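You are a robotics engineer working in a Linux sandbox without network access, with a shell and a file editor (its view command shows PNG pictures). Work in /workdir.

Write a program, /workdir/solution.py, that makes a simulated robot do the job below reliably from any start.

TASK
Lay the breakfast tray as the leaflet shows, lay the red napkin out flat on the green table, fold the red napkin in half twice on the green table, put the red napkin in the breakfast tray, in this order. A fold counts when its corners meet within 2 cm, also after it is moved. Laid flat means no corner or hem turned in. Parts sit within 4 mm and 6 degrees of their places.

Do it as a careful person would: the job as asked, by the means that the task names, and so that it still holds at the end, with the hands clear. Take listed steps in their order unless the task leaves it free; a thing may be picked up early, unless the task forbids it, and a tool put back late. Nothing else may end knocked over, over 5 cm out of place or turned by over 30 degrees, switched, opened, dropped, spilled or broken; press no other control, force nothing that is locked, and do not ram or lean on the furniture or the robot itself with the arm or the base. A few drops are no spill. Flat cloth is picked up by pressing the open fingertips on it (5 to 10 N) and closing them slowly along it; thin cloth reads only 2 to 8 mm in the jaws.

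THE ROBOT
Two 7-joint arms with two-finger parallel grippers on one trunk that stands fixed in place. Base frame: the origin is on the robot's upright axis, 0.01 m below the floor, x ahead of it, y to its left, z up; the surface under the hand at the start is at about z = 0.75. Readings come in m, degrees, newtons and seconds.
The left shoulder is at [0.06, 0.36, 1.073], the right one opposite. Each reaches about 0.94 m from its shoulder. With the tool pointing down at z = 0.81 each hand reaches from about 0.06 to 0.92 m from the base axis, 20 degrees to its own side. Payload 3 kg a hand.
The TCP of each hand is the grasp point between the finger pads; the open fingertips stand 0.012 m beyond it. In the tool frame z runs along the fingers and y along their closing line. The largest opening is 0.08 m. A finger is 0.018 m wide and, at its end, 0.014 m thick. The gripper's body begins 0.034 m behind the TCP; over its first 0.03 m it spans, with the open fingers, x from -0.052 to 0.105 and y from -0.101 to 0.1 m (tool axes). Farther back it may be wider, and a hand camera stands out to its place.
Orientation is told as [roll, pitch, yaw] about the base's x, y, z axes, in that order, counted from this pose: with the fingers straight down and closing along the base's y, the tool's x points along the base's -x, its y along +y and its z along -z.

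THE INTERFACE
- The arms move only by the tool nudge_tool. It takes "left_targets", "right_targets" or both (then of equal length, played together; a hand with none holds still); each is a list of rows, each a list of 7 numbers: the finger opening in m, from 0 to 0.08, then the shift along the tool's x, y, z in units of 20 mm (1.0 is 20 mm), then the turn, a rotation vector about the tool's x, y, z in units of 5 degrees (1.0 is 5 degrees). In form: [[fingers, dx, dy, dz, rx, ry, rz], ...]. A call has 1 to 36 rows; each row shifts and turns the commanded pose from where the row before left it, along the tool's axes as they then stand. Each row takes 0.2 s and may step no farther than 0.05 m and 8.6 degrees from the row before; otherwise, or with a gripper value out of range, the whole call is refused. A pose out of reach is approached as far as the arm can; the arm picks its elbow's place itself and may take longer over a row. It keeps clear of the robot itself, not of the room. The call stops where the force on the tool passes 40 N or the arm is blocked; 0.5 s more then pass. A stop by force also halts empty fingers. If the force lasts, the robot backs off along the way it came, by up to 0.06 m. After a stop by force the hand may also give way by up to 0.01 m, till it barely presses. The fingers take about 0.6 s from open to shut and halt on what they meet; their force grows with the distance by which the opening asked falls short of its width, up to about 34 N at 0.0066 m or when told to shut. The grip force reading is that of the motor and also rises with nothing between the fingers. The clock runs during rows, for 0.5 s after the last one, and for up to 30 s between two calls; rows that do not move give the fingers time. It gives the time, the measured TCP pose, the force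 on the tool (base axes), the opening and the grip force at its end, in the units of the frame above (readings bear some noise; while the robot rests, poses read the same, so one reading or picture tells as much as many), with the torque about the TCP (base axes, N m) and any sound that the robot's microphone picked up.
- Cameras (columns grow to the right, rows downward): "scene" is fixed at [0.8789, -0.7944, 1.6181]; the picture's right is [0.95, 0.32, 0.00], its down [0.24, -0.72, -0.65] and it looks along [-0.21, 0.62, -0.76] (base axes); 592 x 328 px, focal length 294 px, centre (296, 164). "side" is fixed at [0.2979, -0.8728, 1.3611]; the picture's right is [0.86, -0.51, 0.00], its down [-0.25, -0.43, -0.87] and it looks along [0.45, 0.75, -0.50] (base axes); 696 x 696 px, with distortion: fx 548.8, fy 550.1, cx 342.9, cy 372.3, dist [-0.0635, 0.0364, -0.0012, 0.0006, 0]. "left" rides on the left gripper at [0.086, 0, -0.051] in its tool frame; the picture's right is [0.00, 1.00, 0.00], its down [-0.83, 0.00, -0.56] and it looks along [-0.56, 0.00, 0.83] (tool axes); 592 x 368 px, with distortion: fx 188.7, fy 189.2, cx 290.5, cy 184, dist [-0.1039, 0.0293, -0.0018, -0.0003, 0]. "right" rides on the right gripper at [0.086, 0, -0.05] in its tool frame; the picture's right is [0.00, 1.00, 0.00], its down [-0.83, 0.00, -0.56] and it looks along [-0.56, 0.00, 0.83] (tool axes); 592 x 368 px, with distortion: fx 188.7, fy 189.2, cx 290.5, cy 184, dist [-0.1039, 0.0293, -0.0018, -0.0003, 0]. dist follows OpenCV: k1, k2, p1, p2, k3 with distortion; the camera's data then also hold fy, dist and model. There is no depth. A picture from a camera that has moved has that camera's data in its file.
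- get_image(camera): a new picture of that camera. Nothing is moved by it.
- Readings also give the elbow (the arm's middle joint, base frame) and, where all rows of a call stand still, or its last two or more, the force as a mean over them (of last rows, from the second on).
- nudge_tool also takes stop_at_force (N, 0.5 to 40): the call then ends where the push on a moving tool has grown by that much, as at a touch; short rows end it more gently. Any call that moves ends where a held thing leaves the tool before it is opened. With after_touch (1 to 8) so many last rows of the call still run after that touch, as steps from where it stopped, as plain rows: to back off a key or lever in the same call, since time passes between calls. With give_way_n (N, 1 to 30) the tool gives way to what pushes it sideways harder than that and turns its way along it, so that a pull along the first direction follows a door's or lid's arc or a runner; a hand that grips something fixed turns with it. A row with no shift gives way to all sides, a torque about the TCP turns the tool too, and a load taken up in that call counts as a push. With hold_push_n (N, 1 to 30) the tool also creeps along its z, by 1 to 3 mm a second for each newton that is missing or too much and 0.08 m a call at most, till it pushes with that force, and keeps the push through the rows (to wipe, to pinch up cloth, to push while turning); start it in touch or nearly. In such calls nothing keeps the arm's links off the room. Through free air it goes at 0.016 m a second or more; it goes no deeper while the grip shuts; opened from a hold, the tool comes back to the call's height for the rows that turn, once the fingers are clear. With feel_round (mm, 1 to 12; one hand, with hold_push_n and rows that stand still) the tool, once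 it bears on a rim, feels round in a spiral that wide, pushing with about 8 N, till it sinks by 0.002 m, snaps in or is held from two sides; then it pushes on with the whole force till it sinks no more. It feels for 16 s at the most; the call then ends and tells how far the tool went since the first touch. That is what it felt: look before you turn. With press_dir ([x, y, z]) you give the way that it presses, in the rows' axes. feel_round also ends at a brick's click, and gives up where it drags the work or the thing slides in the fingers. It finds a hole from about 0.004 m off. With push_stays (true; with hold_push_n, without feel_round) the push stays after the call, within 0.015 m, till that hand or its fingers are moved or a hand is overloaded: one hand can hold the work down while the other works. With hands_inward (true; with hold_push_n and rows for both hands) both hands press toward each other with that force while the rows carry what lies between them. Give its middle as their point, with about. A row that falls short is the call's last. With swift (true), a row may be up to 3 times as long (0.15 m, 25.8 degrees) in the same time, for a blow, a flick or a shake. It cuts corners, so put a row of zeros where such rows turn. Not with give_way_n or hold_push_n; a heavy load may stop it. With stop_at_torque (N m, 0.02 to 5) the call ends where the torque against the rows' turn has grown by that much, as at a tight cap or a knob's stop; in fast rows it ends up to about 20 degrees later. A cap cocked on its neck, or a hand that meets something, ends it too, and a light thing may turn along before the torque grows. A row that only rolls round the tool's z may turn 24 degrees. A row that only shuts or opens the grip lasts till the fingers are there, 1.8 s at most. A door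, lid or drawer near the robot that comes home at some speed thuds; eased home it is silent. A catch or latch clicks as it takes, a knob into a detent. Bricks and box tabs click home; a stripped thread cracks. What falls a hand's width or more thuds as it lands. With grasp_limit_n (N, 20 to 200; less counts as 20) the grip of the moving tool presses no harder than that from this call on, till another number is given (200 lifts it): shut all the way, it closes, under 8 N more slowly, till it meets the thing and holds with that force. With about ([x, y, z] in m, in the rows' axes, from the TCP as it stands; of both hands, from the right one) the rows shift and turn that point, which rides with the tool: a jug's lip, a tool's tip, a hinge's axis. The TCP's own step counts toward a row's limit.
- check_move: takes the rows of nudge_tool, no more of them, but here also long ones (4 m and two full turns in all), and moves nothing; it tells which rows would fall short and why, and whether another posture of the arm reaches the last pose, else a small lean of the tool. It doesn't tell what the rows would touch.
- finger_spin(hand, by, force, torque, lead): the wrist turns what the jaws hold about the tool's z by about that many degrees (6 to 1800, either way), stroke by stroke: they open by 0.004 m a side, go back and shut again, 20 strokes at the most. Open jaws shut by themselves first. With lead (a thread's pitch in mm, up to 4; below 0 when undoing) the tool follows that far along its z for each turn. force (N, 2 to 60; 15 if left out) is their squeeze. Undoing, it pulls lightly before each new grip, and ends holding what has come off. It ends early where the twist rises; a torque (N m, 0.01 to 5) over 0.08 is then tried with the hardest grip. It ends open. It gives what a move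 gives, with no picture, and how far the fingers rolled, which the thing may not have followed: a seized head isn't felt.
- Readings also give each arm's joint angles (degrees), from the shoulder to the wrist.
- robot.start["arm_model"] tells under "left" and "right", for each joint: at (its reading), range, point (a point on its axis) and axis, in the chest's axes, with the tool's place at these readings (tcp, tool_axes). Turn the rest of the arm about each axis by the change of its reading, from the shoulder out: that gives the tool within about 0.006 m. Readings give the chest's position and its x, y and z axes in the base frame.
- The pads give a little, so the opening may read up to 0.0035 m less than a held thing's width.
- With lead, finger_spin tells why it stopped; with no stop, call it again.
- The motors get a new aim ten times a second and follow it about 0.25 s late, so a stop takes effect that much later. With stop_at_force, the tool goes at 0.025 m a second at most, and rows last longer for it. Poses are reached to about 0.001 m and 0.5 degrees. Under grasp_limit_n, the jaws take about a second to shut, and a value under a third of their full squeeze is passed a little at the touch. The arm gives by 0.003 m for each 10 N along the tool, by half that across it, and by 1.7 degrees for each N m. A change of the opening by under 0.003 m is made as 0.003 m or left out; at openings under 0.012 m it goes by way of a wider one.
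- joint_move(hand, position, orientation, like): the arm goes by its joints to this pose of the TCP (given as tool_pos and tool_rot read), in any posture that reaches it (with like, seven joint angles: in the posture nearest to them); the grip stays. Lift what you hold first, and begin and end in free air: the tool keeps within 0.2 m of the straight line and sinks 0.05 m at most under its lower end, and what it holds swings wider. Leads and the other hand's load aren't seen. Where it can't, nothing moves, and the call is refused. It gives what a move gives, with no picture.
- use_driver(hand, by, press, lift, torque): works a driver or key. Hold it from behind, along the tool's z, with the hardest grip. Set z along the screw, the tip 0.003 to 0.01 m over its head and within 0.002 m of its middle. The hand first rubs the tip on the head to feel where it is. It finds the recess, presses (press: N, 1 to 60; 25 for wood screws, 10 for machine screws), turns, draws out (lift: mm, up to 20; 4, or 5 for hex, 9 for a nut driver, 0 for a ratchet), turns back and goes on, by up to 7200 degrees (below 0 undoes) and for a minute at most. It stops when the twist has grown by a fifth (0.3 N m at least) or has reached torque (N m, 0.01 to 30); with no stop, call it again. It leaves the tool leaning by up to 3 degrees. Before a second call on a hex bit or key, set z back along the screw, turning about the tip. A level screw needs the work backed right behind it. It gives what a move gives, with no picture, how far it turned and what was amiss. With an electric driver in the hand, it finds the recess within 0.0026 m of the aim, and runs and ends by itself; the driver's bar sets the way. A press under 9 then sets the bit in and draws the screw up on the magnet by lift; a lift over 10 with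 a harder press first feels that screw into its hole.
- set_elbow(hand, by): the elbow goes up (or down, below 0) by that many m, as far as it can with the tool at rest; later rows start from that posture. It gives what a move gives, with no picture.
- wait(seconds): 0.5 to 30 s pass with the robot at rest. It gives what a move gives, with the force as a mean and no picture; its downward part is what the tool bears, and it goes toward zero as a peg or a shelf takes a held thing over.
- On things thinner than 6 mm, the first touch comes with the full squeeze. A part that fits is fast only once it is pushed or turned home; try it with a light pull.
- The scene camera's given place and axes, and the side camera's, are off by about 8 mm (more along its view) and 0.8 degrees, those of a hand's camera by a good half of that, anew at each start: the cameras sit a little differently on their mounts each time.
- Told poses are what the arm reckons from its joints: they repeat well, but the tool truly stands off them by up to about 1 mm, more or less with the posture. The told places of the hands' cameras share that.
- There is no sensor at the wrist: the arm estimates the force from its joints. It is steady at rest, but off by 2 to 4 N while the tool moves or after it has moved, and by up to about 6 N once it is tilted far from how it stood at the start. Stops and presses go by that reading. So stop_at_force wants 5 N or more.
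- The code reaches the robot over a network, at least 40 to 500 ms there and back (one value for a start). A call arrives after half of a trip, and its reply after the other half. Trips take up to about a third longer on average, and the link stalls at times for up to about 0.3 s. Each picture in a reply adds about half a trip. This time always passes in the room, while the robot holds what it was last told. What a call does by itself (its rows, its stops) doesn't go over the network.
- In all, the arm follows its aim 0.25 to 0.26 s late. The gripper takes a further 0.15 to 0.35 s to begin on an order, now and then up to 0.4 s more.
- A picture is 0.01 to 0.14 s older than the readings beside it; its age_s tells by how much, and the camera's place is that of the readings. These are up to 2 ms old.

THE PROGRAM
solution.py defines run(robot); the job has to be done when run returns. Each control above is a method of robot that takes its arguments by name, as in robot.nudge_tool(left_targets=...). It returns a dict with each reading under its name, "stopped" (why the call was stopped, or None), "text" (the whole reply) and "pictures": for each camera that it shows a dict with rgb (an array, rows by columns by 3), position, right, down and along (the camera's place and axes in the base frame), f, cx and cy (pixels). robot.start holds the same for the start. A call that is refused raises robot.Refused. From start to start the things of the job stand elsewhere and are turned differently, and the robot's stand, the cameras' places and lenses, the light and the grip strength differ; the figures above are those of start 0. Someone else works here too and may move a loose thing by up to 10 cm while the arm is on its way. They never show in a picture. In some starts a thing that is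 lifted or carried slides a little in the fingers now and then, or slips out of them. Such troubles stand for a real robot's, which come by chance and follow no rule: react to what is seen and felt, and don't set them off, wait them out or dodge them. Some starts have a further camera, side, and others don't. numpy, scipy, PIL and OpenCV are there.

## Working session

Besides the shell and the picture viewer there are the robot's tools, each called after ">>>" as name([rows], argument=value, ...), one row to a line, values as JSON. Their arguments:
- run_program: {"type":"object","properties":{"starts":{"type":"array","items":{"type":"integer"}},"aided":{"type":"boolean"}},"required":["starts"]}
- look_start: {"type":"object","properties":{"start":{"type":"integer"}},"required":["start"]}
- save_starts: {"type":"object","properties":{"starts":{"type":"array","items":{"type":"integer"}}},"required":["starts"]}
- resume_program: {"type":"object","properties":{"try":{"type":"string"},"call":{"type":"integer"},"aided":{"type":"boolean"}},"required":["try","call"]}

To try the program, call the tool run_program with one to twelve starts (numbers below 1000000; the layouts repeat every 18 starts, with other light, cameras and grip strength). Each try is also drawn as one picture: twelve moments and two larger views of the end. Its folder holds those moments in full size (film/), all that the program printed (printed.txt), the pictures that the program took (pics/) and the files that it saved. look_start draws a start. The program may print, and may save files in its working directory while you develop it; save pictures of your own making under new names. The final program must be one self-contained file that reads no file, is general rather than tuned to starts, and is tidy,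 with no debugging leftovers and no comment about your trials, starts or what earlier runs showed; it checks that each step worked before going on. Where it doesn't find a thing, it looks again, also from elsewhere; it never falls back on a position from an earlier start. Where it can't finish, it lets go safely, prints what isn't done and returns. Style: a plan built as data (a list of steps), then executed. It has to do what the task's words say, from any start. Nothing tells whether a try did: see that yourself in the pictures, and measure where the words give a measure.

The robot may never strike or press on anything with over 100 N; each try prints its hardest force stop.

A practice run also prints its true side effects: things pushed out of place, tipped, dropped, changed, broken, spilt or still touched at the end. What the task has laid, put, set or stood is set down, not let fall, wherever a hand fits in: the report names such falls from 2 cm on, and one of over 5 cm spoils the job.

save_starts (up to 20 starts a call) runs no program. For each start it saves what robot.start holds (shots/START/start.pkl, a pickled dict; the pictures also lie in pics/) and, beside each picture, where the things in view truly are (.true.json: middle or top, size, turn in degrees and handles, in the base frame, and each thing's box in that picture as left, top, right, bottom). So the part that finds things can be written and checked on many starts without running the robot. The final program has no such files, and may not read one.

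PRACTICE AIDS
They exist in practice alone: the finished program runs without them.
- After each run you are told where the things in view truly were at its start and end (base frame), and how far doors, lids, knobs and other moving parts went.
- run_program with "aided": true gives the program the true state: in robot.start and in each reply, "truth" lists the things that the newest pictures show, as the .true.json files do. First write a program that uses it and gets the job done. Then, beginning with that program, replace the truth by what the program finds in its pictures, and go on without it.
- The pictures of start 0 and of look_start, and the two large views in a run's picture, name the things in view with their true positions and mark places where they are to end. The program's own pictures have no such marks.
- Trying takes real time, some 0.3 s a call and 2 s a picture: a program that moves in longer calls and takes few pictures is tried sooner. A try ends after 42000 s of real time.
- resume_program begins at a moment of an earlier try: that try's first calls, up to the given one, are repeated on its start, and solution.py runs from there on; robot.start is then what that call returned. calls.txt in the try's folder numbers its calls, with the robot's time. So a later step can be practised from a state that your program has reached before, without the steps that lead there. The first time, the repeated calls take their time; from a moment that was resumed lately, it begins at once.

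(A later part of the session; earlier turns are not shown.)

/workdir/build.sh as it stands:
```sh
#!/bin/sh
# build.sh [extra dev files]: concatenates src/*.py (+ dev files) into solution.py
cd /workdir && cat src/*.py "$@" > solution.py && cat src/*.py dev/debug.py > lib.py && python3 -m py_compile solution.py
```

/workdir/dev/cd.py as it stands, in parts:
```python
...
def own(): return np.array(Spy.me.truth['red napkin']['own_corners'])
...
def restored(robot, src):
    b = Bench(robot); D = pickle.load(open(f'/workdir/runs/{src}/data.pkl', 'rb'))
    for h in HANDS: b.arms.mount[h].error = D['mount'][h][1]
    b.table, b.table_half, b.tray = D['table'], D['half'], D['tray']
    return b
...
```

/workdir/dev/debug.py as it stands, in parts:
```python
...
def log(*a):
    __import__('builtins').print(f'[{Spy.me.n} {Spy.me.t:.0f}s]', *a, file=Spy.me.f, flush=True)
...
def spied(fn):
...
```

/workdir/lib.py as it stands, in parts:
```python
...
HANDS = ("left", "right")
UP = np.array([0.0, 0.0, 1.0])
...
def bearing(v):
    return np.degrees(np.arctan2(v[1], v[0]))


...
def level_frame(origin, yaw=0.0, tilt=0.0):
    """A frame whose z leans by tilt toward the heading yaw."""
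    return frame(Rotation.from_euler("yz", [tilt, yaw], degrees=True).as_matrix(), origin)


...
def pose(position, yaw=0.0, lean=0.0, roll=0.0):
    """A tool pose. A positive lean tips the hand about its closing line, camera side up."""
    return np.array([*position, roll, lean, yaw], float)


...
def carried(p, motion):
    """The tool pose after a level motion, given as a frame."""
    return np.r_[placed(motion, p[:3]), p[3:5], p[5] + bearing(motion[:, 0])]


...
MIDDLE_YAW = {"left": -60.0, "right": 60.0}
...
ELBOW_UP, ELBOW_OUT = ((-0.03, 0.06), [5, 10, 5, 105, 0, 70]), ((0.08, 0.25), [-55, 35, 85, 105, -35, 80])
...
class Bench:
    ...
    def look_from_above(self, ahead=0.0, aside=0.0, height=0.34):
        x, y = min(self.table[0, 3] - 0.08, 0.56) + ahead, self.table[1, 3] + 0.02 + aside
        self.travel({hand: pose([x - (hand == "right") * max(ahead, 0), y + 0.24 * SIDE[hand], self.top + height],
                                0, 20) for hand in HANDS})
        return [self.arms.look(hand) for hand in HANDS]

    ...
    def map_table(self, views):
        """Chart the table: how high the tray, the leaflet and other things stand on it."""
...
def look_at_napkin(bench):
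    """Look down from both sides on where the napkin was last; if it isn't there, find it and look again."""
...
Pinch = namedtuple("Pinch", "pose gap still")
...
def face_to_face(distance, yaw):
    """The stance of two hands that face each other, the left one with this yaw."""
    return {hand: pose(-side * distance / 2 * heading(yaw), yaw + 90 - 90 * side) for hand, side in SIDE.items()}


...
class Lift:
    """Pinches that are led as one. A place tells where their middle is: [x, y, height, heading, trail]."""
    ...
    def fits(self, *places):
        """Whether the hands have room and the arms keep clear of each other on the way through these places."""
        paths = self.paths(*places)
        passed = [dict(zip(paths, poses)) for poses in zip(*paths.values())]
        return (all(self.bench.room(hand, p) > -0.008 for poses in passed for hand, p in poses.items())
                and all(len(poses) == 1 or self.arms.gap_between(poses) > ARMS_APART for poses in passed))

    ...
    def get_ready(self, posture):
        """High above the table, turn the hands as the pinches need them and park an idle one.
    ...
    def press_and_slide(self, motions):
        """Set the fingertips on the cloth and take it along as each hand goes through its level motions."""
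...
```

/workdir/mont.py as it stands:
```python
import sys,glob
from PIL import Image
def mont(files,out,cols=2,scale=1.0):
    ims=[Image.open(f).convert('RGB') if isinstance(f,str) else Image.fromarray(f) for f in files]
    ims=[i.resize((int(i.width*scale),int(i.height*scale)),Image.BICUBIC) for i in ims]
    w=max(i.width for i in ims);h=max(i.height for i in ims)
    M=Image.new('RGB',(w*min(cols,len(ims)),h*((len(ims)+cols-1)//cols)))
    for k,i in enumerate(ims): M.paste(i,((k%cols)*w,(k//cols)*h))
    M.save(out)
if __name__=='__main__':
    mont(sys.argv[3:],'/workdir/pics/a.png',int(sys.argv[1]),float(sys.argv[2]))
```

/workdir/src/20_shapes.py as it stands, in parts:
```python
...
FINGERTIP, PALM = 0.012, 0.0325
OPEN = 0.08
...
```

```bash
cd /workdir && cat t1.py t23.py mock.py sq.py ed.py tops.py; sed -n '/def bench_of/,/^def /p' rv.py; ls runs | tail -30; nproc; free -g
```

```text
from rv import *
import time,sys
np.set_printoptions(precision=2,suppress=True)
def after_tray(d):
    R=Run('runs/'+d); ks=sorted(R.pics); N=[int(f[-8:-4]) for f in sorted(glob.glob(R.d+'/top_*'))]
    N=[n for n in N if n>100]
    b=bench_of(R,[R.view(k) for k in [k for k in ks if k<N[0]-1][-6:-2]]); b.arms.can_follow=lambda p:True
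    b.parts={p:R.true(N[0],p) for p in PARTS}; return R,b
class Fake:
    def __init__(s,f,l,w):
        c=placed(f,[[l/2,w/2,0],[-l/2,w/2,0],[-l/2,-w/2,0],[l/2,-w/2,0]]); s.c=c; s.edge=np.vstack([np.linspace(a,b,50) for a,b in zip(c,np.roll(c,-1,0))]); s.f=f
    def quadrangle(s,facing):
        k=int(round(wrapped(facing-bearing(s.f[:,0]))/90)); c=np.roll(s.c,-k,0); return Quadrangle(c,norm(np.roll(c,-1,0)-c),c,0,np.zeros(4))
Lift.get_ready=lambda *a:None; Lift.press_and_slide=lambda l,m:None
if __name__=='__main__':
  for d in sys.argv[1:]:
    R,b=after_tray(d); t0=time.time(); yaw=bearing(b.table[:,0]); T=lambda l:f'{(placed(inverse(b.table),l[1][:3])[:2]*100).round().astype(int)}@{l[1][3]-yaw:.0f} {l[0]:.1f}'
    st={hand: pose([0, 0.14 * SIDE[hand], 0]) for hand in HANDS}; out=[]
    for w in (180,0):
        l=find_lanes(b,st,BY_A_HEM,yaw+w+np.arange(-30,21,10))[0]; lane=l[1]; out.append(T(l))
    F=Fake(level_frame(at_height(behind(lane,.165,0)[:3],b.top),lane[3]),NAPKIN,NAPKIN)
    o=list(islice(lifts_to_fold(b,F,FIRST_FOLD),3)); out.append(''.join('ny'[pull_taut(b,F.c[k::2],.02)] for k in (0,1)))
    if o:
        lift,lane,dr=o[0]; out.append(f'| F1 r{dr.run:.2f} t{lane[4]:.0f}'+T(find_lanes(b,lift.stance(),dr,[lane[3]])[0])); b.creases=np.r_[lane[3],0]; ns=[]
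        for turn,dx,dy in ((0,0,0),(8,0,0),(-8,0,0),(0,.02,0),(0,-.02,0),(0,0,.02),(0,0,-.02)):
            o=list(islice(lifts_to_fold(b,Fake(level_frame(at_height(behind(lane,.078,0)[:3]+[dx,dy,0],b.top),lane[3]+turn),NAPKIN/2,NAPKIN),SECOND_FOLD),1)); ns.append(len(o))
            if o and len(ns)==1: out.append(f'| F2 t{o[0][1][4]:.0f}'+T(find_lanes(b,o[0][0].stance(),o[0][2],[o[0][1][3]])[0]))
        out.append(''.join(map(str,ns)))
    print(d[9:],b.table[:2,3],round(yaw),*out,f'{time.time()-t0:.0f}s',flush=True)
"""t23.py RUN_startN..: for each planned lift, the best corner pair at any angle and whether two hands can take it"""
from t1 import *
import re,ast
def states(d):
    last=None
    for l in open(f'runs/{d}/log.txt'):
        if '] sheet' in l and '[[' in l:
            m=re.search(r'sheet \[(.*?)\] (\d+) (\(.*\))',l); o,op,_=ast.literal_eval(m.group(3)); last=(int(l.split()[0][1:]),np.array(o),op)
        elif ('HANG2' in l or 'hang_by_one' in l) and last: yield last; last=None
def sheet_at(R,b,n): return Sheet(b,[R.view(k) for k in (n-1,n)])
if __name__=='__main__':
  for d in sys.argv[1:]:
    R,b=after_tray(d); out=[]
    for n,o,op in states(d):
        try: s=sheet_at(R,b,n)
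        except Exception as e: continue
        o=placed(b.table,o/1e3); P=[(a,c) for a,c in product(s.corners,repeat=2) if norm(a.point-c.point)>.2]
        if not P: continue
        a,c=max(P,key=lambda p:hem_likeness(*p)+1e-6*(p[0].point-p[1].point)[1]); ang=bearing(a.point-c.point)-90
        if abs(ang)<60 or hem_likeness(a,c)<.55: continue
        i,j=[int(norm(o-x.point).argmin()) for x in (a,c)]; true=(i-j)%2==1 and max(norm(o[i]-a.point),norm(o[j]-c.point))<.025
        res=''
        for l,r in ((a,c),(c,a)):
            ahead=wrapped(bearing(l.point-r.point)-90); A=corner_pinches(b,s,'left',l,r.point-l.point,-ahead)[:4]; B=corner_pinches(b,s,'right',r,l.point-r.point,-ahead)[:4]
            res+='L' if not A else 'R' if not B else 'y' if any((lambda L:L.fits(L.place))(Lift(b,{'left':x,'right':y},ahead)) for (_,x),(_,y) in product(A,B)) else 'c'
        side='l' if (a.point+c.point)[1]/2>s.middle[1] else 'r'
        out.append(f'{n}:{op}{side}{ang:.0f}{"T" if true else "f"}{res}')
    print(d[9:],b.table[:2,3],*out,flush=True)
"""smoke test of the napkin stage of solution.py with a kinematic fake robot"""
import os,sys,pickle,numpy as np,cv2,inspect
os.makedirs('/tmp/mock',exist_ok=True); sys.path.insert(0,'/workdir'); os.chdir('/tmp/mock')
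import solution as S
from solution import *
D=pickle.load(open('/workdir/runs/015_start8/data.pkl','rb')); P0=[p for p in D['pics'].values() if p['cam']=='left'][0]
def rect(f,x0,x1,w): return placed(f,[[x1,w/2,0],[x0,w/2,0],[x0,-w/2,0],[x1,-w/2,0]])
class R:
    class Refused(Exception): pass
    def __init__(s):
        s.f={h:tool_frame(pose([.5,.25*SIDE[h],1.0])) for h in HANDS}; s.g=dict.fromkeys(HANDS,.08); s.cloth=rect(D['table']@level_frame([-.14,.1,0]),-.1,.1,.3); s.start=s.wait()
        K=np.array([[P0['f'],0,P0['cx']-.5],[0,P0['fy'],P0['cy']-.5],[0,0,1]]); px=np.indices((368,592))[::-1].reshape(2,-1).T.astype(float)
        s.rays=np.c_[cv2.undistortPoints(px[:,None],K,np.array(P0['dist'],float))[:,0],np.ones(len(px))]
    def wait(s,**k):
        r={'time_s':0,'text':'time_s','stopped':None,'chest axes':np.eye(3),'chest position':[0,0,1.073],'truth':[dict(name='red napkin',own_corners=s.cloth,lies_open=1,centre=s.cloth.mean(0),top_z=.75)]}
        for h in HANDS: p=tool_pose(s.f[h]); r.update({h+'_tool_pos':p[:3],h+'_tool_rot':p[3:],h+'_finger_gap':max(s.g[h],.002),h+'_force':[0,0,0],h+'_elbow':[.1,.36*SIDE[h],1.3],h+'_joint angles':[0]*7})
        return r
    def joint_move(s,**k): return s.wait()
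    def check_move(s,**k): return {'text':''}
    def nudge_tool(s,**k):
        n={len(k[h+'_targets']) for h in HANDS if h+'_targets' in k}; assert len(n)==1 and 0<max(n)<=36
        for h in HANDS:
            f0=s.f[h]
            for r in k.get(h+'_targets',[]):
                r=np.array(r); m=3 if k.get('swift') else 1; assert 0<=r[0]<=.08 and norm(r[1:4])*.02<=.05*m and norm(r[4:])*5<=8.6*m,r
                s.g[h]=r[0]; s.f[h]=s.f[h]@frame(Rotation.from_rotvec(r[4:]*5,degrees=True).as_matrix(),r[1:4]*.02)
            if h+'_targets' in k and k.get('hold_push_n') and s.g[h]==.08: s.cloth=placed(s.f[h]@inverse(f0),s.cloth)
        return s.wait()
    def get_image(s,camera):
        h=camera if camera in HANDS else 'left'; t,e=D['mount'][h]; c=s.f[h]@t; ct=c@shifted(np.eye(4),e); d=s.rays@ct[:3,:3].T
        p=ct[:3,3]+d*((D['table'][2,3]-ct[2,3])/np.minimum(d[:,2],-1e-3))[:,None]; im=np.full((len(p),3),120,np.uint8)
        for q,col in ((rect(D['table'],-.35,.35,.99),(100,130,95)),(rect(D['tray'],-.158,.158,.248),(140,80,45)),(rect(D['table']@level_frame([.2,-.2,0]),-.1,.1,.42),(220,210,200)),(s.cloth,(200,50,50))):
            im[np.all([np.cross(b-a,p-a)[:,2]>0 for a,b in zip(q,np.roll(q,-1,0))],0)]=col
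        r=s.wait(); r['pictures']={camera:dict({k:P0[k] for k in ('f','fy','cx','cy','dist')},rgb=im.reshape(368,592,3),position=c[:3,3],right=c[:3,0],down=c[:3,1],along=c[:3,2])}; return r
r=R()
def bearings(b):
    for h in HANDS: b.arms.mount[h].error=D['mount'][h][1]
    b.table,b.table_half,b.tray=D['table'],D['half'],D['tray']; b.map_table(b.look_from_above())
_lay=Lift.lay
def lay(l,lane,d,*a): _lay(l,lane,d,*a); r.cloth=rect(level_frame([*lane[:2],l.bench.top],lane[3]),.015-d.length,.015,.185 if d.width==SECOND_FOLD.drape.width else .364)
Lift.lay=lay
_un=Lift.push_over
def un(l,*a):
    _un(l,*a)
    if len(l.pinches)==1: r.cloth=rect(D['tray']@level_frame([-.03,0,0],45),-.09,.09,.18)
Lift.push_over=un
S.PLAN[:]=[Step('b',bearings,(),1)]+[s._replace(attempts=2) for s in S.PLAN if 'napkin' in s.name and 'off' not in s.name]
S.run(r)
if os.path.exists('log.txt'): os.system("grep -A12 -E 'Traceback' log.txt | tail -8; grep -E 'PRINT|END' log.txt | cut -c1-150; rm log.txt")
"""sequence of napkin actions per start: sq.py RUN"""
import re,glob,sys
for f in sorted(glob.glob(f'runs/{sys.argv[1]}_start*/log.txt'),key=lambda s:int(s.split('start')[1].split('/')[0])):
    out=[]; want=False; last=''
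    for l in open(f):
        m=re.match(r'\[(\d+) (\d+)s\] (.*)',l)
        if not m: continue
        n,t,x=m.groups()
        if x.startswith('HANG2'): w=x.split(); out.append(f'{n}'+w[1][0].upper()+('v' if int(w[2])>90 else '^'))
        elif x.startswith('PINCH') and 'MISS' in x: out.append('x'+x[6])
        elif x.startswith('lay '):
            want=True
            if re.search(r'(79|80)\.\d',x): out.append('one')
        elif x.startswith('sheet') and want: out.append('='+x.split(']],')[1].split(',')[0].strip()[1:]); want=False
        elif x.startswith('FOLD '): w=x.split(); out.append(f'| {n}F{w[1]}'+(f'p{w[3]}' if w[1]=='2' else '')); last=w[1]
        elif x.startswith('FOLDED'): r=sorted(eval(x[7:])); out.append(str(r[:2] if last=='1' else r[-1:]).replace(' ',''))
        elif x.startswith('CYCLE'): out.append(f'DONE{max(eval(x[6:]))}@{t}')
        elif x.startswith('PRINT') and 'napkin' in x.split(':')[0] and not any(k in x for k in('did not catch','again','nowhere')) or 'askew' in x and 'PRINT' in x or 'ready' in x and 'PRINT' in x: out.append('<'+' '.join(x.split()[-2:])[:14]+'>')
    print(f.split('start')[1].split('/')[0]+':',' '.join(out).replace(' =','='))
def sub(f,a,b):
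    s=open(f).read(); assert s.count(a)==1,(f,a,s.count(a)); open(f,'w').write(s.replace(a,b))
def fn(f,name,new):
    """replace the def/class `name` (top-level, or method if name starts with '.') with new text"""
    import ast
    s=open(f).read(); L=s.split('\n'); t=ast.parse(s)
    nodes=[n for n in (ast.walk(t) if name[0]=='.' else t.body) if getattr(n,'name',None)==name.lstrip('.') and isinstance(n,(ast.FunctionDef,ast.ClassDef)) and (n.col_offset>0)==(name[0]=='.')]
    assert len(nodes)==1,(name,len(nodes)); n=nodes[0]
    if new.strip(): L[n.lineno-1:n.end_lineno]=new.strip('\n').split('\n')
    else:
        e=n.end_lineno
        while e<len(L) and not L[e].strip(): e+=1
        L[n.lineno-1:e]=[]
    open(f,'w').write('\n'.join(L))
import sys,glob,os
from PIL import Image
from mont import mont
import numpy as np
# tops.py PATTERN cols scale [from [to]] : one row (or more) per run
d=sys.argv[1]; cols=int(sys.argv[2]); sc=float(sys.argv[3]); sl=slice(*[int(a) for a in sys.argv[4:]],*([None] if len(sys.argv)<6 else []))
ims=[]
for dd in sorted(glob.glob(f'runs/{d}'),key=lambda x:int(x.split('start')[1])):
    row=[np.array(Image.open(f))[15:,40:400] for f in sorted(glob.glob(dd+'/top_*.png'))[sl]]
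    ims+=row+[np.zeros((295,360,3),np.uint8)]*(-len(row)%cols)
mont(ims,'pics/a.png',cols,sc)
def bench_of(R,views):
    b=Bench.__new__(Bench); b.arms=FakeArms(); b.table,b.table_half,b.tray=R.table,R.half,R.tray; b.parts={}; b.tried=[]; b.laid=set(); b.creases=np.zeros(2); b.last_held=[]; b.vain_lifts=0; b.map_table(views); return b
def chart_pic(b):
073_start40
073_start41
073_start42
073_start44
073_start45
073_start46
074_start36
074_start43
074_start46
074_start47
074_start48
074_start49
074_start50
074_start51
074_start53
075_start43
076_start43
077_start43
078_start43
079_start43
080_start43
081_start43
082_start43
083_start43
084_start43
085_start43
086_start7
087_start43
088_start43
089_start43
2
               total        used        free      shared  buff/cache   available
Mem:               3           0           3           0           0           3
Swap:              0           0           0
```

```bash
cd /workdir && python3 sq.py 074 | cut -c1-900; python3 sq.py 051 | cut -c1-500; cat dev/e11.py | head -60
```

```text
36: 236S^ xr 257S^ xl 278S^=.58 308Cv xr 329S^ <measured one> one=.3 370S^=.44 401S^=.41 430S^ xr 451S^=.23 480S^=.22 509S^=.82 535S^=.44 568Sv xl 591Sv=.47 621S^=.4 648Sv xr 669Sv=.49 698S^=.44 724Cv xr 745Sv=.77 xl one=.43 809S^=.45 835Sv=.75 860S^ xr 881S^=.96
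43: one=.22 226Sv=.48 256Sv xr 277S^=.97 | 313F1=.52 [1,6] | 373F2pA=.39 [282] <is askew> 410Sv=.73 436S^=.74 462Tv=.98 521Cv=.96 575Cv=.98 640S^ xr 685Tv=.97 755S^ xr <measured one> 835S^=.94 904Cv=.97 946Cv=.95
46: one=.38 221Sv=.58 248S^=.93 279Cv=.96 343Cv=.97 408C^=.97 463Tv=.91 513C^ <lie flat>=.97 | 582F1 [3,19] <fell short> | 606F1 [3,19] <fell short> | 609F1 [3,19] <fell short> | 612F1 [3,19] <fell short> | 615F1 [3,19] <fell short> | 618F1 [3,19] <fell short> | 621F1 [3,19] <fell short> | 624F1 [3,19] <fell short> | 627F1 [3,19] <fell short> | 630F1 [3,19] <fell short> | 633F1 [3,19] <fell short> | 636F1 [3,19] <fell short> | 639F1 [3,19] <fell short> | 642F1 [3,19] <fell short> | 645F1 [3,19] <fell short> | 648F1 [3,19] <fell short> | 651F1 [3,19] <fell short> | 654F1 [3,19] <fell short> | 657F1 [3,19] <fell short> | 660F1 [3,19] <fell short>
47: 
48: one=.29 238Sv=.39 268Sv=.49 298S^=.59 324Cv=.95 367T^=.8 393Sv=.84 420C^ <lie flat>=.83 449S^=.78 479Sv xr 500Sv xl 521S^=.92 547Tv=.92 586C^=.94 650Cv=.94 671C^=.84 692C^=.85 712Sv=.78 738S^ <lie flat>=.49
49: one=.31 248S^=.69 275Cv=.98 319T^=.99 369Cv=.93 389Cv=.94 451C^=.99 | 469F1=.52 [3,16] | 532F2pA=.35 [225] <is askew> 570Sv=.45 597S^ xr 618Sv xr 639S^ xl 660S^ xr 681S^=.61 707Sv xl 728Sv=.53 one=.32 771S^=.45 800S^=.36
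50: 232S^=.48 261Sv=.75 287S^ xr 309S^=.69 338Sv=.8 364S^=.8 390Sv xr 411Sv=.78 437S^=.81 463S^=.72 489Sv=.91 562C^ xr | 615F1=.51 [19,41] | 656F2pA=.33 [166] <is askew> 693S^=.63 719Sv=.94 758C^=.97 | 797F1=.51 [2,5] | 838F2pA=.27 [8]
51: one=.28 234S^=.28 263S^=.32 294Sv=.68 320S^=.81 347Sv=.81 373S^=.78 399Sv xr 420S^=.84 459S^=.83 485Sv=.69 513S^=.74 540Sv=.73 566S^=.76 591Sv=.73 617S^ <lie flat>=.95 | 672F1=.52 [5,12] | 713F2pA=.31 [139] <is askew> one=.39 771S^=.73 797Sv=.75 823S^=.88
53: one=.37 275S^=.5 304Sv=.48 334S^=.43 363Sv=.47 390S^ xl 411S^=.89 438Cv=.96 492Cv=.94 535Cv=.97 568C^=.83 588Sv=.79 614S^=.9 641Cv <lie flat>=.92 682S^ xl 703S^=.88 729Tv=.96 800Cv=.91 821S^ xl 865Tv=.98 913C^=.89
0: 230S^=.33 258S^ xl one=.37 289S^=.39 315Sv=.93 340T^=.99 | 361F1=.5 [10,16] | 389F2p5=.31 [160] <is askew> 425Sv=.54 450Sv xl 464S^=.71 489Tv=.88 512Cv=.89 531S^=.77 556Sv=.75 581S^=.89 606Tv=.83 629S^ <lie flat>=.8 655Sv=.91 680S^=.82 705C^=.98 | 722F1=.51 [11,16] | 750F2p5=.34 [207] <is askew> 785Sv=.7
1: one=.5 230Sv=.66 255S^ xr 269S^=.83 296Tv=.88 319Tv=.93 342Tv=.93 365Cv=.93 384Tv=.93 407Tv=.92 430Tv <lie flat>=.92 455Cv=.87 474Tv=.89 498Cv=.88 517Tv=.92 540Tv=.93 563Tv=.94 586Cv=.93 605Tv <lie flat>=.92 631Sv=.94 656Tv=.9 679Tv=.9 702Tv=.82 726S^=.78 752Cv <measured one> 772Sv=.28 802Sv=.29 830S^=.37
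3: one=.24 254S^=.47 282Tv=.96 305Sv=.87 330T^ xl xr <measured one> 338Cv <measured one> 356S^=.37 384Sv=.55 413S^=.63 438Cv=.93 457Tv=.87 480C^=.97 | 497F1=.51 [12,13] | 525F2p9=.31 [157] <is askew> 560Sv=.57 585Sv=.42 613S^=.47 641C^=.45 663Sv=.46 692C^=.46 714Sv=.47 743S^ <lie flat>=.46 773S^=.47 800S^=.44 828Sv=.59
6: one=.3 214Sv=.5 240T^=.88 264Sv=.86 289C^=.87 308Sv=.85 333T^=.88 356Sv <lie flat>=.81 382S^=.85 408Sv=.77 433S^=.92 458Cv xl 472S^=.87 497Cv=.97 | 514F1 [15,16] <fell short> | 539F1=.51 548Tv [10,181] <this fold>=.5 577S^=.46 605Cv=.93 624T^=.88 647Sv=.84 672S^=.96 | 696F1=.5 [10,13] | 724F2p5=.29 [86] <is askew> 762Sv=.31 790S^=.5 818Sv=.58 846T^=.96
20: one=.38 218S^=.43 246Sv=.68 270S^=.77 297Sv=.85 322T^=.93 347Tv=.97 | 368F1=.51 [6,17] | 396F2p5=.27 [44] <is askew> 431Sv=.44 461S^=.91 487Tv=.99 | 508F1=.51 [11,39] | 536F2p9=.3 [118] <is askew> 573Sv=.66 598S^=.92 624Sv=.93 649T^=.95 674Tv <the fingers> 689Cv xr 703Cv <the fingers> 716Tv=.92 739Tv <the fingers> 754Cv <the fingers> 767Tv <the fingers> 783Tv xl xr 797Cv xr <measured one> 811Tv <the fingers> 827Cv xl xr 841S^=.77 867Sv=.94
27: one=.25 254Sv=.43 282S^ <the fingers> one=.36 320Sv xl 334Sv=.48 365S^=.96 391Cv=.9 410Tv=.96 | 431F1=.51 [17,31] | 459F2p9=.3 [126] <is askew> one=.45 512Sv=.61 537C^=.96 557Tv=.98 580T^=.89 604Sv=.81 629Sv xl 643S^=.81 668Cv=.81 687S^=.83 712Sv=.8 737S^=.83
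28: one=.18 248Sv xl xr <fell short> 256Sv=.32 285S^=.54 314Tv=.85 337S^=.86 362Sv xl 376S^=.9 401T^=.8 424S^=.78 449Sv xl 463Sv=.81 488T^=.93 511C^=.96 530Cv=.98 | 547F1 [13,20] <fell short> | 573F1=.51 581Cv [14,18] <this fold>=.48 607T^=.46 633Sv=.43 662S^=.48 689Cv=.41 711S^=.67 736Sv=.87 761Cv xl xr 775Cv xl xr
30: one=.29 259Sv=.43
31: one=.45 265Cv=.53 289S^=.84 314Cv=.96 333Tv=.92 356T^=.95 379Cv=.99 | 396F1=.51 [9,13] | 424F2p5=.27 [60] <in view> <in view> <fell short> <fell short> <neatly folded> 519Sv xl 533Sv=.46 one=.29 575S^=.38 602Sv=.54 627Sv=.65 652Sv <the fingers> one=.2 one=.28 706Sv=.49 735S^=.86 760Cv xr 774Cv=.95 | 791F1=.5 [18,31]
32: one=.38 267Sv=.52 296S^=.91 321Cv=.94 340C^ xl xr | 352F1 [3,11] <fell short> | 378F1=.51 386Cv [358,365] <this fold>=.98 | 405F1 [5,8] <fell short> | 430F1=.5 439Cv [6,136] <this fold>=.44 464Cv=.46 486Cv=.51 505Tv=.93 528Cv=.96 547Cv=.94 567T^=.79 590Tv=.83 614S^ <lie flat>=.86 641Sv=.89 666S^=.89 691Tv=.92 714Cv=.97 | 731F1 [8,14] <fell short> | 756F1=.51 765C^ [6,18] <this fold>=.49 789Tv=.97 | 810F1 [9,9] <fell short> | 835F1=.51 843Tv [26,116] <this fold>=.43 873Tv=.43 899Tv=.49 925S^=
34: one=.31 246S^=.41 274Sv=.77 299S^=.88 325Sv xl 339Sv=.87 364S^=.77 389Sv=.85 414S^=.7 439Sv=.63 464S^=.85 490Sv=.82 515C^ <lie flat>=.87 538Sv xl xr 552Sv xl xr 566Sv=.76 591S^=.88 617Sv xl 631Sv xl 645T^=.84 668Sv=.8 693T^=.81 716Sv=.82 741S^=.83 768Sv xr 782S^=.75 808S^=.83 834Sv=.94 859C^=.97 880Cv xl xr 894C^=.98
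35: 239Sv
import json
def variant():
    q = json.load(open('/workdir/dev/queue.json')); json.dump(q[1:], open('/workdir/dev/queue.json', 'w')); log('VARIANT', q[0]); return q[0]
def zoom(b, cam):
    im = np.array(b.robot.get_image(camera=cam)['pictures'][cam]['rgb'], np.float32)[130:320, 176:404]
    im = 255 * np.clip(im / np.percentile(im, 99), 0, 1) ** .6
    cv2.imwrite(f'shot_{Spy.me.n:04d}.png', cv2.resize(im, (360, 300), interpolation=cv2.INTER_CUBIC).clip(0, 255).astype(np.uint8)[..., ::-1])
def here(b):
    a = b.arms; a.aim = {h: a.measured(h) for h in HANDS}
    return Lift(b, {h: Pinch(at_height(a.aim[h], b.top + FINGERTIP), a.gap[h], 0) for h in HANDS}, a.aim['left'][5] + 90)
def rub(b, legs, push):
    """legs: (rows, left gap, right gap, travel toward the left hand)"""
    a = b.arms; way = unit(at_height((a.aim['left'] - a.aim['right'])[:3], 0)); T = {}
    for i, h in enumerate(HANDS):
        g = a.gap[h]; rows = []; d = tool_frame(a.aim[h])[:3, :3].T @ way
        for n, *gs, t in legs:
            goal = g if gs[i] is None else gs[i]
            rows += [[float(x), *(d * t / n / .02), 0, 0, 0] for x in np.linspace(g, goal, n + 1)[1:]]; g = goal
        T[h + '_targets'] = rows; a.gap[h] = g
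    a.state = b.robot.nudge_tool(**T, hold_push_n=push, grasp_limit_n=21, push_stays=True)
def in_place(b, V):
    a = b.arms; b.reaching = lambda h, p, y: pose(p, y)
    a.gap.update(zip(HANDS, V['g0']))
    a.move({h: [at_height(a.aim[h], b.top + .03) + np.r_[placed(level_frame([0, 0, 0], a.aim[h][5]), [*d, 0]), 0, 0, 0]] for h, d in zip(HANDS, V.get('d', [[0, 0]] * 2))})
    l = here(b); l.touch_down()
    for legs in V['calls']:
        if legs[0] == 'up':
            a.follow({h: [a.aim[h] + np.r_[placed(level_frame([0, 0, 0], a.aim[h][5]), d), 0, 0, 0]] for h, d in zip(HANDS, legs[1:]) if d}, .04); continue
        if legs[0] in HANDS:
            h = legs[0]; a.jaws({h: legs[1]}, legs[2], 7, {h: 0}, hold_push_n=V.get('push', 5), grasp_limit_n=21, push_stays=True)
        else: rub(b, legs, V.get('push', 5))
        l = here(b); zoom(b, 'right'); V.get('both') and zoom(b, 'left'); log('F1', [c[:2] for c in inlift(l)], gaps(b))
    a.follow({h: [raised(a.aim[h], .01)] for h in HANDS}, .02)
    a.follow({h: [at_height(a.aim[h], b.top + .21)] for h in HANDS}, .1); a.rest(1.0); zoom(b, 'right')
    c = np.array(inlift(l)); log('F2', c[:, 1], c[:, 2], 'spread', round(cdist(c[:, 1:], c[:, 1:]).max()), gaps(b))
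def mom(b): return [round(float(np.array(b.arms.state[h + '_moment']) @ heading(b.arms.aim[h][5])), 2) for h in HANDS], [b.arms.force(h).tolist() for h in HANDS], [b.arms.measured(h)[3:5].tolist() for h in HANDS]
def rolls(b, V):
    a = b.arms; a.gap.update(zip(HANDS, V['g0'])); base = dict(a.aim)
    for r in V['r']:
        a.move({h: [np.r_[base[h][:2], b.top + .02, r, 0, base[h][5]]] for h in HANDS}, .05); log('F0', r, mom(b))
        rub(b, [[10, None, None, 0]], V['push']); log('F1', r, mom(b)); here(b)
        a.follow({h: [raised(a.aim[h], .01)] for h in HANDS}, .04)
def run(robot):
    P = variant(); b = restored(robot, P.get('src', '074_start43'))
    globals()[P.get('f', 'in_place')](b, P)
run = spied(run)
```

```bash
cd /workdir && python3 tops.py '074_start48' 6 0.6
```

```text
(no output)
```

```bash
cd /workdir && for r in 075 076 077 078 079 080 081 082 083 084 085 086; do echo == $r; grep -hE "VARIANT|F2 " runs/${r}_start*/log.txt | cut -c1-260; grep -h "F1 " runs/${r}_start*/log.txt | tail -1 | cut -c1-150; done; grep -hE "PROBE|KSHOT" runs/074_*/log.txt | cut -c1-200
```

```text
== 075
[0 0s] VARIANT {'f': 'in_place', 'src': '074_start43', 'g0': [0.05, 0.05], 'calls': [[[7, None, None, 0], [12, 0, 0, 0]]]}
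[11 700s] F2 [[179, -81, 0], [165, -84, 1], [-165, -92, 1], [-177, -84, 3]] [1.9, 2.2]
[8 698s] F1 [[180, -85, 0], [165, -89, 1], [-163, -98, 1], [-178, -91, 3]] [9.1, 2.2]
== 076
[0 0s] VARIANT {'f': 'in_place', 'src': '074_start43', 'g0': [0.05, 0.05], 'calls': [[[7, None, None, 0], [2, None, None, 0.012], [12, 0, 0, 0.072]]]}
[11 699s] F2 [[182, -82, 0], [167, -86, 2], [-163, -98, 2], [-167, -99, 1]] [1.9, 2.2]
[8 697s] F1 [[183, -83, 0], [167, -86, 1], [-162, -99, 2], [-166, -99, 1]] [1.9, 2.2]
== 077
[0 0s] VARIANT {'f': 'in_place', 'src': '074_start43', 'g0': [0.05, 0.05], 'calls': [[[7, None, None, 0], [2, None, None, -0.012], [12, 0, 0, -0.072]]]}
[11 698s] F2 [[185, -62, 0], [168, -75, 0], [-165, -90, 1], [-167, -88, 1]] [2.2, 2.2]
[8 696s] F1 [[185, -62, 0], [168, -75, 1], [-163, -95, 1], [-166, -92, 1]] [2.2, 2.2]
== 078
[0 0s] VARIANT {'f': 'in_place', 'src': '074_start43', 'g0': [0.08, 0.08], 'calls': [[[7, None, None, 0], [6, 0.05, 0.05, 0]], [[4, 0.03, 0.03, 0]], [[6, 0, 0, 0]]]}
[15 712s] F2 [[134, -105, 0], [123, -104, 1], [-145, -96, 2], [-147, -96, 1]] [2.9, 3.4]
[12 710s] F1 [[136, -101, 0], [125, -103, 1], [-147, -96, 2], [-148, -96, 1]] [2.9, 3.4]
== 079
[0 0s] VARIANT {'g0': [0.05, 0.05], 'push': 12, 'calls': [[[7, None, None, 0], [4, 0.03, 0.03, 0]], [[6, 0, 0, 0]]]}
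[13 703s] F2 [-36 -75 -88 133] [ 0 28 29  3] spread 223 [2.2, 2.2]
[9 698s] F1 [[176, -82], [166, -85], [-163, -98], [-166, -98]] [2.2, 2.2]
== 080
[0 0s] VARIANT {'g0': [0.062, 0.062], 'calls': [[[7, None, None, 0], [6, 0.035, 0.035, 0]], [[7, 0, 0, 0]]]}
[13 704s] F2 [  9 -74 -93  95] [ 0 28 29  3] spread 190 [1.9, 2.2]
[9 698s] F1 [[183, -81], [165, -87], [-162, -94], [-175, -88]] [1.9, 2.2]
== 081
[0 0s] VARIANT {'g0': [0.08, 0.08], 'push': 12, 'calls': [[[7, None, None, 0], [8, 0.04, 0.04, 0]], [[8, 0, 0, 0]]]}
[13 707s] F2 [-100  -87  -97  -93] [54 58 54 51] spread 14 [2.9, 3.4]
[9 702s] F1 [[138, -102], [129, -101], [-146, -96], [-148, -96]] [3.0, 3.5]
== 082
[0 0s] VARIANT {'g0': [0.08, 0.08], 'push': 2, 'calls': [[[9, None, None, 0], [8, 0.04, 0.04, 0]], [[8, 0, 0, 0]]]}
[13 708s] F2 [-99 -88 -98 -94] [47 49 51 47] spread 11 [2.8, 3.4]
[9 702s] F1 [[122, -109], [114, -108], [-148, -96], [-149, -96]] [2.9, 3.4]
== 083
[0 0s] VARIANT {'g0': [0.05, 0.05], 'push': 12, 'both': 1, 'calls': [[[7, None, None, 0], [5, 0.025, 0.025, 0]], [[2, 0.017, 0.017, 0]], [[2, 0.01, 0.01, 0]], [[1, 0.006, 0.006, 0]], ['up', [0, 0, 0.004], [0, 0, 0.004]], [[1, 0, 0, 0]]]}
[25 710s] F2 [-59 -76 -87  32] [ 0 27 28  3] spread 122 [2.2, 2.2]
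[21 705s] F1 [[180, -79], [167, -84], [-162, -98], [-166, -96]] [2.2, 2.2]
== 084
[0 0s] VARIANT {'g0': [0.08, 0.08], 'push': 2, 'both': 1, 'calls': [[[9, None, None, 0], [11, 0.025, 0.025, 0]], [[2, 0.017, 0.017, 0]], [[2, 0.01, 0.01, 0]], [[1, 0.006, 0.006, 0]], [[1, 0, 0, 0]]]}
[24 712s] F2 [-54 -76 -99 -90] [ 4 42 52 39] spread 66 [2.9, 3.5]
[20 706s] F1 [[161, -86], [155, -85], [-153, -94], [-154, -95]] [2.9, 14.4]
== 085
[0 0s] VARIANT {'g0': [0.065, 0.065], 'push': 9, 'calls': [[[7, None, None, 0], [10, 0, None, 0]], ['up', [0.008, 0, 0.05], None], ['right', 0.05, 3], ['right', 0.025, 5], ['right', 0, 5], ['up', [-0.008, 0, -0.04], [0, 0, 0.01]]]}
[19 719s] F2 [-29 -68 -82   9] [ 0 28 29  0] spread 96 [2.2, 2.2]
[14 712s] F1 [[178, -70], [165, -77], [-159, -89], [-160, -90]] [2.2, 2.2]
== 086
[0 0s] VARIANT {'src': '034_start7', 'g0': [0.065, 0.065], 'push': 9, 'calls': [[[7, None, None, 0], [10, 0, None, 0]], ['up', [0.008, 0, 0.05], None], ['right', 0.05, 3], ['right', 0.025, 5], ['right', 0, 5], ['up', [-0.008, 0, -0.04], [0, 0, 0.01]]]}
[19 711s] F2 [-91 -83 -94 -84] [36 28 34 35] spread 13 [2.8, 3.8]
[14 703s] F1 [[-161, -78], [161, -80], [159, -88], [-165, -76]] [2.8, 6.3]
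[353 634s] PROBE 1 [2.4, 2.6, 2.4, 2.5] [[3, 1], [3, 0]] [6, 376, 376, 372, 372, 1] [6, 376, 376, 372, 371, 1]
[372 670s] PROBE 1 [2.4, 2.9, 2.6, 2.4] [[0, -4], [6, -2]] [6, 376, 376, 372, 372, 1] [7, 377, 376, 372, 371, 1]
[511 1080s] PROBE 1 [2.3, 2.8, 2.7, 2.5] [[4, 1], [1, 1]] [371, 373, 16, 3, 361, 364] [370, 372, 16, 4, 361, 363]
[531 1128s] PROBE 1 [1.9, 2.2, 2.3, 2.1] [[3, -4], [13, 1]] [371, 373, 16, 3, 361, 364] [370, 372, 15, 4, 359, 361]
[655 1299s] PROBE 1 [2.0, 2.0, 2.4, 2.2] [[4, 1], [8, 3]] [41, 370, 364, 353, 347, 19] [41, 370, 368, 352, 351, 11]
[656 1301s] NOPROBE
[837 1692s] PROBE 1 [2.0, 2.5, 2.3, 2.3] [[4, -2], [1, -2]] [366, 371, 2, 5, 367, 371] [365, 369, 3, 5, 367, 371]
[838 1694s] NOPROBE
[879 1792s] PROBE 2 [3.4, 3.6, 3.7, 3.0] [[5, 6], [7, 0], [3, -2], [8, 0]] [6, 8, 8, 4, 2, 6] [6, 8, 6, 4, 2, 6]
[882 1797s] KSHOT out [6, 8, 6, 4, 2, 6]
[886 1808s] KSHOT in [6, 8, 6, 4, 2, 6]
[712 1504s] PROBE 1 [2.0, 2.5, 2.3, 2.3] [[-1, -1], [5, 0]] [12, 380, 376, 369, 365, 5] [12, 378, 374, 367, 363, 6]
[713 1506s] NOPROBE
```

```bash
cd /workdir && for r in 042 051 074; do for f in runs/${r}_start*/log.txt; do grep -A14 "FOLD 2" $f | grep -E "FOLD 2|F0|F1 |FOLDED" | sed "s|^|${f:5:11} |" | cut -c1-170; done; done | head -90
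```

```text
042_start10 [603 1313s] FOLD 2 0.06 5
042_start10 [606 1316s] FOLDED [9, 373, 370, 369, 366, 10]
042_start13 [490 1014s] FOLD 2 0.08 5
042_start13 [498 1022s] look_closely ('F0', [[-180, 92, 1], [-187, 81, 1], [187, 94, 1], [184, 91, 7]])
042_start13 [503 1056s] F1 [[-142, 87, 1], [-150, 79, 1], [144, 97, 2], [140, 91, 7]] [3.5, 2.9]
042_start13 [517 1080s] FOLDED [11, 9, 20, 17, 31, 19]
042_start2/ [375 842s] FOLD 2 0.08 9
042_start2/ [379 846s] FOLDED [370, 369, 12, 8, 375, 373]
042_start2/ [666 1589s] FOLD 2 0.06 9
042_start2/ [674 1600s] look_closely ('F0', [[190, 95, 0], [-186, 95, 0], [-186, 84, 0], [165, 65, 0]])
042_start2/ [679 1621s] F1 [[164, 96, 0], [-134, 95, 0], [-166, 78, 3], [145, 66, 0]] [2.3, 3.2]
042_start2/ [693 1649s] FOLDED [12, 17, 37, 28, 39, 35]
042_start4/ [427 852s] FOLD 2 0.06 5
042_start4/ [436 862s] look_closely ('F0', [[-189, 84, 1], [186, 82, 1], [188, 92, 1], [-180, 94, 10]])
042_start4/ [441 878s] F1 [[-177, 71, 1], [172, 79, 1], [165, 91, 4], [-161, 85, 11]] [2.1, 3.2]
042_start4/ [455 901s] FOLDED [20, 126, 108, 144, 126, 21]
042_start9/ [597 1239s] FOLD 2 0.06 9
042_start9/ [601 1241s] FOLDED [362, 380, 9, 25, 354, 373]
042_start9/ [660 1365s] FOLD 2 0.08 5
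042_start9/ [664 1367s] FOLDED [363, 370, 10, 16, 367, 374]
051_start0/ [389 883s] FOLD 2 0.08 5
051_start0/ [397 896s] look_closely ('F0', [[197, 93, 2], [-178, 90, 5], [-179, 75, 5], [190, 86, 1]])
051_start0/ [402 916s] F1 [[169, 90, 2], [-156, 78, 3], [-163, 66, 3], [167, 83, 1]] [15.0, 2.9]
051_start0/ [416 942s] FOLDED [18, 160, 118, 148, 109, 48]
051_start0/ [750 1780s] FOLD 2 0.08 5
051_start0/ [758 1793s] look_closely ('F0', [[195, 92, 1], [-172, 95, 6], [-183, 84, 1], [190, 82, 1]])
051_start0/ [763 1814s] F1 [[168, 95, 1], [-151, 83, 6], [-165, 75, 1], [165, 85, 1]] [15.0, 14.4]
051_start0/ [777 1844s] FOLDED [10, 182, 200, 189, 207, 34]
051_start20 [396 836s] FOLD 2 0.08 5
051_start20 [403 845s] look_closely ('F0', [[-180, -79, 2], [-178, -85, 1], [192, -95, 1], [189, -79, 1]])
051_start20 [408 859s] F1 [[-158, -78, 3], [-145, -82, 1], [148, -105, 1], [161, -84, 1]] [13.7, 3.2]
051_start20 [422 883s] FOLDED [25, 44, 8, 24, 18, 39]
051_start20 [536 1123s] FOLD 2 0.08 9
051_start20 [543 1132s] look_closely ('F0', [[-183, -76, 2], [-176, -85, 1], [193, -92, 1], [173, -58, 1]])
051_start20 [548 1148s] F1 [[-159, -74, 3], [-147, -79, 1], [161, -91, 1], [146, -60, 1]] [2.9, 14.0]
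051_start20 [562 1172s] FOLDED [117, 118, 27, 15, 99, 102]
051_start27 [459 1118s] FOLD 2 0.08 9
051_start27 [467 1132s] look_closely ('F0', [[-187, 76, 1], [-164, 96, 1], [202, 89, 2], [187, 82, 1]])
051_start27 [472 1149s] F1 [[-159, 78, 1], [-135, 95, 1], [165, 69, 2], [158, 67, 1]] [14.1, 3.4]
051_start27 [486 1187s] FOLDED [115, 126, 9, 16, 106, 117]
051_start3/ [525 1168s] FOLD 2 0.08 9
051_start3/ [532 1177s] look_closely ('F0', [[-182, -94, 4], [-171, -98, 9], [188, -90, 14], [191, -90, 1]])
051_start3/ [537 1192s] F1 [[-165, -73, 6], [-147, -83, 11], [141, -106, 12], [187, -73, 1]] [2.4, 2.5]
051_start3/ [551 1223s] FOLDED [157, 151, 48, 20, 110, 103]
051_start31 [424 939s] FOLD 2 0.08 5
051_start31 [432 950s] look_closely ('F0', [[196, 94, 2], [-173, 99, 2], [-181, 88, 3], [190, 87, 1]])
051_start31 [437 967s] F1 [[158, 105, 2], [-147, 92, 2], [-157, 83, 2], [158, 96, 1]] [5.2, 14.3]
051_start31 [451 1003s] FOLDED [31, 60, 54, 33, 28, 11]
051_start6/ [724 1609s] FOLD 2 0.08 5
051_start6/ [732 1620s] look_closely ('F0', [[-179, 78, 1], [-184, 87, 0], [189, 96, 8], [190, 84, 2]])
051_start6/ [737 1646s] F1 [[-147, 81, 1], [-147, 89, 0], [164, 77, 7], [170, 63, 2]] [3.3, 2.9]
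051_start6/ [751 1674s] FOLDED [23, 45, 53, 32, 76, 86]
074_start43 [373 672s] FOLD 2 0.05 A
074_start43 [381 682s] F0 [[190, -91, 0], [184, -88, 2], [-187, -97, 1], [-186, -97, 0]]
074_start43 [385 693s] F1 [[182, -80, 0], [167, -83, 1], [-164, -96, 2], [-175, -90, 2]] [1.9, 2.2]
074_start43 [395 714s] FOLDED [275, 282, 65, 8, 215, 222]
074_start49 [532 1130s] FOLD 2 0.05 A
074_start49 [541 1143s] F0 [[188, -88, 1], [-182, -96, 1], [-185, -98, 3], [176, -85, 11]]
074_start49 [545 1161s] F1 [[179, -80, 1], [-175, -87, 1], [-167, -95, 3], [156, -83, 11]] [2.0, 2.0]
074_start49 [555 1185s] FOLDED [48, 225, 225, 178, 179, 17]
074_start50 [656 1301s] FOLD 2 0.05 A
074_start50 [664 1311s] F0 [[185, -90, 18], [168, -57, 1], [-184, -82, 1], [-182, -78, 11]]
074_start50 [668 1325s] F1 [[165, -89, 21], [156, -54, 1], [-174, -80, 1], [-161, -80, 12]] [1.9, 2.2]
074_start50 [678 1349s] FOLDED [145, 166, 20, 23, 135, 157]
074_start50 [838 1694s] FOLD 2 0.05 A
074_start50 [847 1706s] F0 [[-182, -87, 1], [183, -85, 1], [187, -88, 3], [-185, -89, 1]]
074_start50 [851 1727s] F1 [[-163, -91, 1], [165, -86, 2], [166, -89, 3], [-162, -92, 1]] [3.3, 4.4]
074_start50 [861 1753s] FOLDED [6, 8, 8, 4, 2, 6]
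074_start51 [713 1506s] FOLD 2 0.05 A
074_start51 [721 1517s] F0 [[190, -83, 2], [179, -88, 1], [-188, -99, 2], [-184, -94, 1]]
074_start51 [725 1530s] F1 [[179, -77, 5], [161, -88, 1], [-167, -93, 2], [-171, -85, 2]] [2.7, 2.0]
074_start51 [735 1552s] FOLDED [116, 102, 24, 31, 139, 125]
```

```bash
cd /workdir && cp -r src src_old9 && sed -n '/^def run/,$p' dev/e10.py; cat ex.sh; cat > dev/e12.py <<'EOF'
def ang(): o = own(); return round(bearing(o[0] - o[2])), round(bearing(o[1] - o[3]))
def one(b, s, turn, hand='right'):
    l = Lift(b, {hand: Pinch(pose(s.middle + UP * FINGERTIP, MIDDLE_YAW[hand] - turn / 2), OPEN, 0)}, 0)
    l.get_ready(ELBOW_OUT)
    l.press_and_slide({hand: [level_frame(s.middle, turn) @ level_frame(-s.middle)]})
def two(b, s, turn, r=.12):
    st = face_to_face(2 * r, -90 - turn / 2)
    l = Lift(b, {h: Pinch(carried(p, level_frame(s.middle + UP * FINGERTIP)), 0.03, 0) for h, p in st.items()}, 0)
    l.get_ready(ELBOW_OUT); log('fits', l.fits(l.place + [0, 0, 0, turn, 0]))
    l.press_and_slide(dict.fromkeys(HANDS, [level_frame(s.middle, t) @ level_frame(-s.middle) for t in np.linspace(0, turn, 8)[1:]]))
def run(robot):
    b = restored(robot, '034_start7'); b.map_table(b.look_from_above())
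    s = look_at_napkin(b); log('ANG', ang())
    for f, t in ((one, 90), (one, -90), (two, 80), (two, -80)):
        f(b, s, t); s = look_at_napkin(b); log('ANG', f.__name__, t, ang())
run = spied(run)
EOF
./build.sh dev/debug.py dev/cd.py dev/e12.py
```

```text
def run(robot):
    P = variant(); b = restored(robot, P.get('src', '034_start7'))
    if P['f'] == 'in_place': return in_place(b, P)
    b.map_table(b.look_from_above()); b.napkin = at_height(np.array(Spy.me.truth['red napkin']['centre']), b.top)
    globals()[P['f']](b, P)
run = spied(run)
#!/bin/sh
for r in "$@"; do grep -hE "VARIANT|\] [FT][0-9]|Error|Setback|passed its|leant" runs/${r}_*/log.txt | sed 's/^\[[0-9]* [0-9]*s\] //; s/,//g' | cut -c1-150; done
```

>>> resume_program(try="034_start7", call=305, aided=true)

```text
start 7: the program ran to its end; ended at 707 s after 51 calls; force stops 1, the hardest at 40 N; side effects: none; picture: runs/090_start7/film.png
truly, at the start (base frame, m): blue juice glass middle [0.682, 0.247, 0.79], turned -34.0 degrees; white egg cup middle [0.599, 0.129, 0.775], turned 44.0 degrees; small honey jar middle [0.743, 0.006, 0.772], turned -94.0 degrees; salt shaker middle [0.455, 0.145, 0.781], turned -88.0 degrees; white egg middle [0.517, 0.248, 0.768], turned 46.0 degrees; red napkin middle [0.606, -0.141, 0.769], its own corners [[0.62, -0.041, 0.756], [0.515, -0.115, 0.753], [0.532, -0.257, 0.749], [0.705, -0.144, 0.749]], 31% lying open; green table top [0.658, -0.129, 0.749], turned -88.0 degrees; breakfast tray top [0.488, -0.461, 0.755], turned -88.0 degrees; egg rest middle [0.391, 0.27, 0.756], turned -88.0 degrees; breakfast tray middle [0.522, -0.46, 0.758], turned -88.0 degrees
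truly, at the end (base frame, m): blue juice glass middle [0.638, -0.375, 0.796], turned -35.0 degrees; white egg cup middle [0.641, -0.434, 0.781], turned -61.0 degrees; small honey jar middle [0.644, -0.491, 0.778], turned -49.0 degrees; salt shaker middle [0.646, -0.544, 0.787], turned -43.0 degrees; white egg middle [0.641, -0.434, 0.819], turned -148.0 degrees; red napkin middle [0.596, 0.1, 0.752], its own corners [[0.492, -0.075, 0.752], [0.376, 0.082, 0.749], [0.625, 0.343, 0.749], [0.834, 0.047, 0.749]], 78% lying open; green table top [0.658, -0.129, 0.749], turned -88.0 degrees; breakfast tray top [0.488, -0.462, 0.755], turned -88.0 degrees; egg rest middle [0.391, 0.27, 0.756], turned -88.0 degrees
```

```bash
cd /workdir && grep -E "ANG|fits|sheet|!|Error" runs/090_start7/log.txt | cut -c1-220 | head -30; python3 tops.py 090_start7 5 0.7
```

```text
[12 623s] sheet [365 361 361 370] 9 ([[-225, 52, 3], [-208, 412, 0], [152, 409, 0], [143, 40, 0]], 0.96, 14)
[15 628s] sheet [364 359 363 365] 9 ([[-225, 52, 3], [-208, 412, 0], [152, 409, 0], [143, 40, 0]], 0.96, 14)
[15 628s] ANG (-134, 136)
[24 646s] sheet [370 321 262 310] 15 ([[-57, 18, 6], [-257, 180, 0], [-105, 454, 0], [189, 238, 0]], 0.74, 33)
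[24 646s] ANG one 90 (-81, -171)
[33 664s] sheet [274 275 350 362] 18 ([[-167, 60, 3], [-248, 316, 0], [-23, 464, 0], [173, 160, 0]], 0.73, 26)
[33 664s] ANG one -90 (-108, 162)
[34 666s] fits True
[42 685s] sheet [341 263 283 348] 19 ([[103, 75, 2], [-175, 76, 0], [-236, 344, 0], [79, 432, 0]], 0.7, 33)
[42 685s] ANG two 80 (-36, -123)
[43 688s] fits True
[51 706s] sheet [350 225 344 372] 25 ([[-165, 63, 3], [-275, 224, 0], [-16, 476, 0], [181, 172, 0]], 0.78, 33)
[51 706s] ANG two -80 (-108, 176)
```

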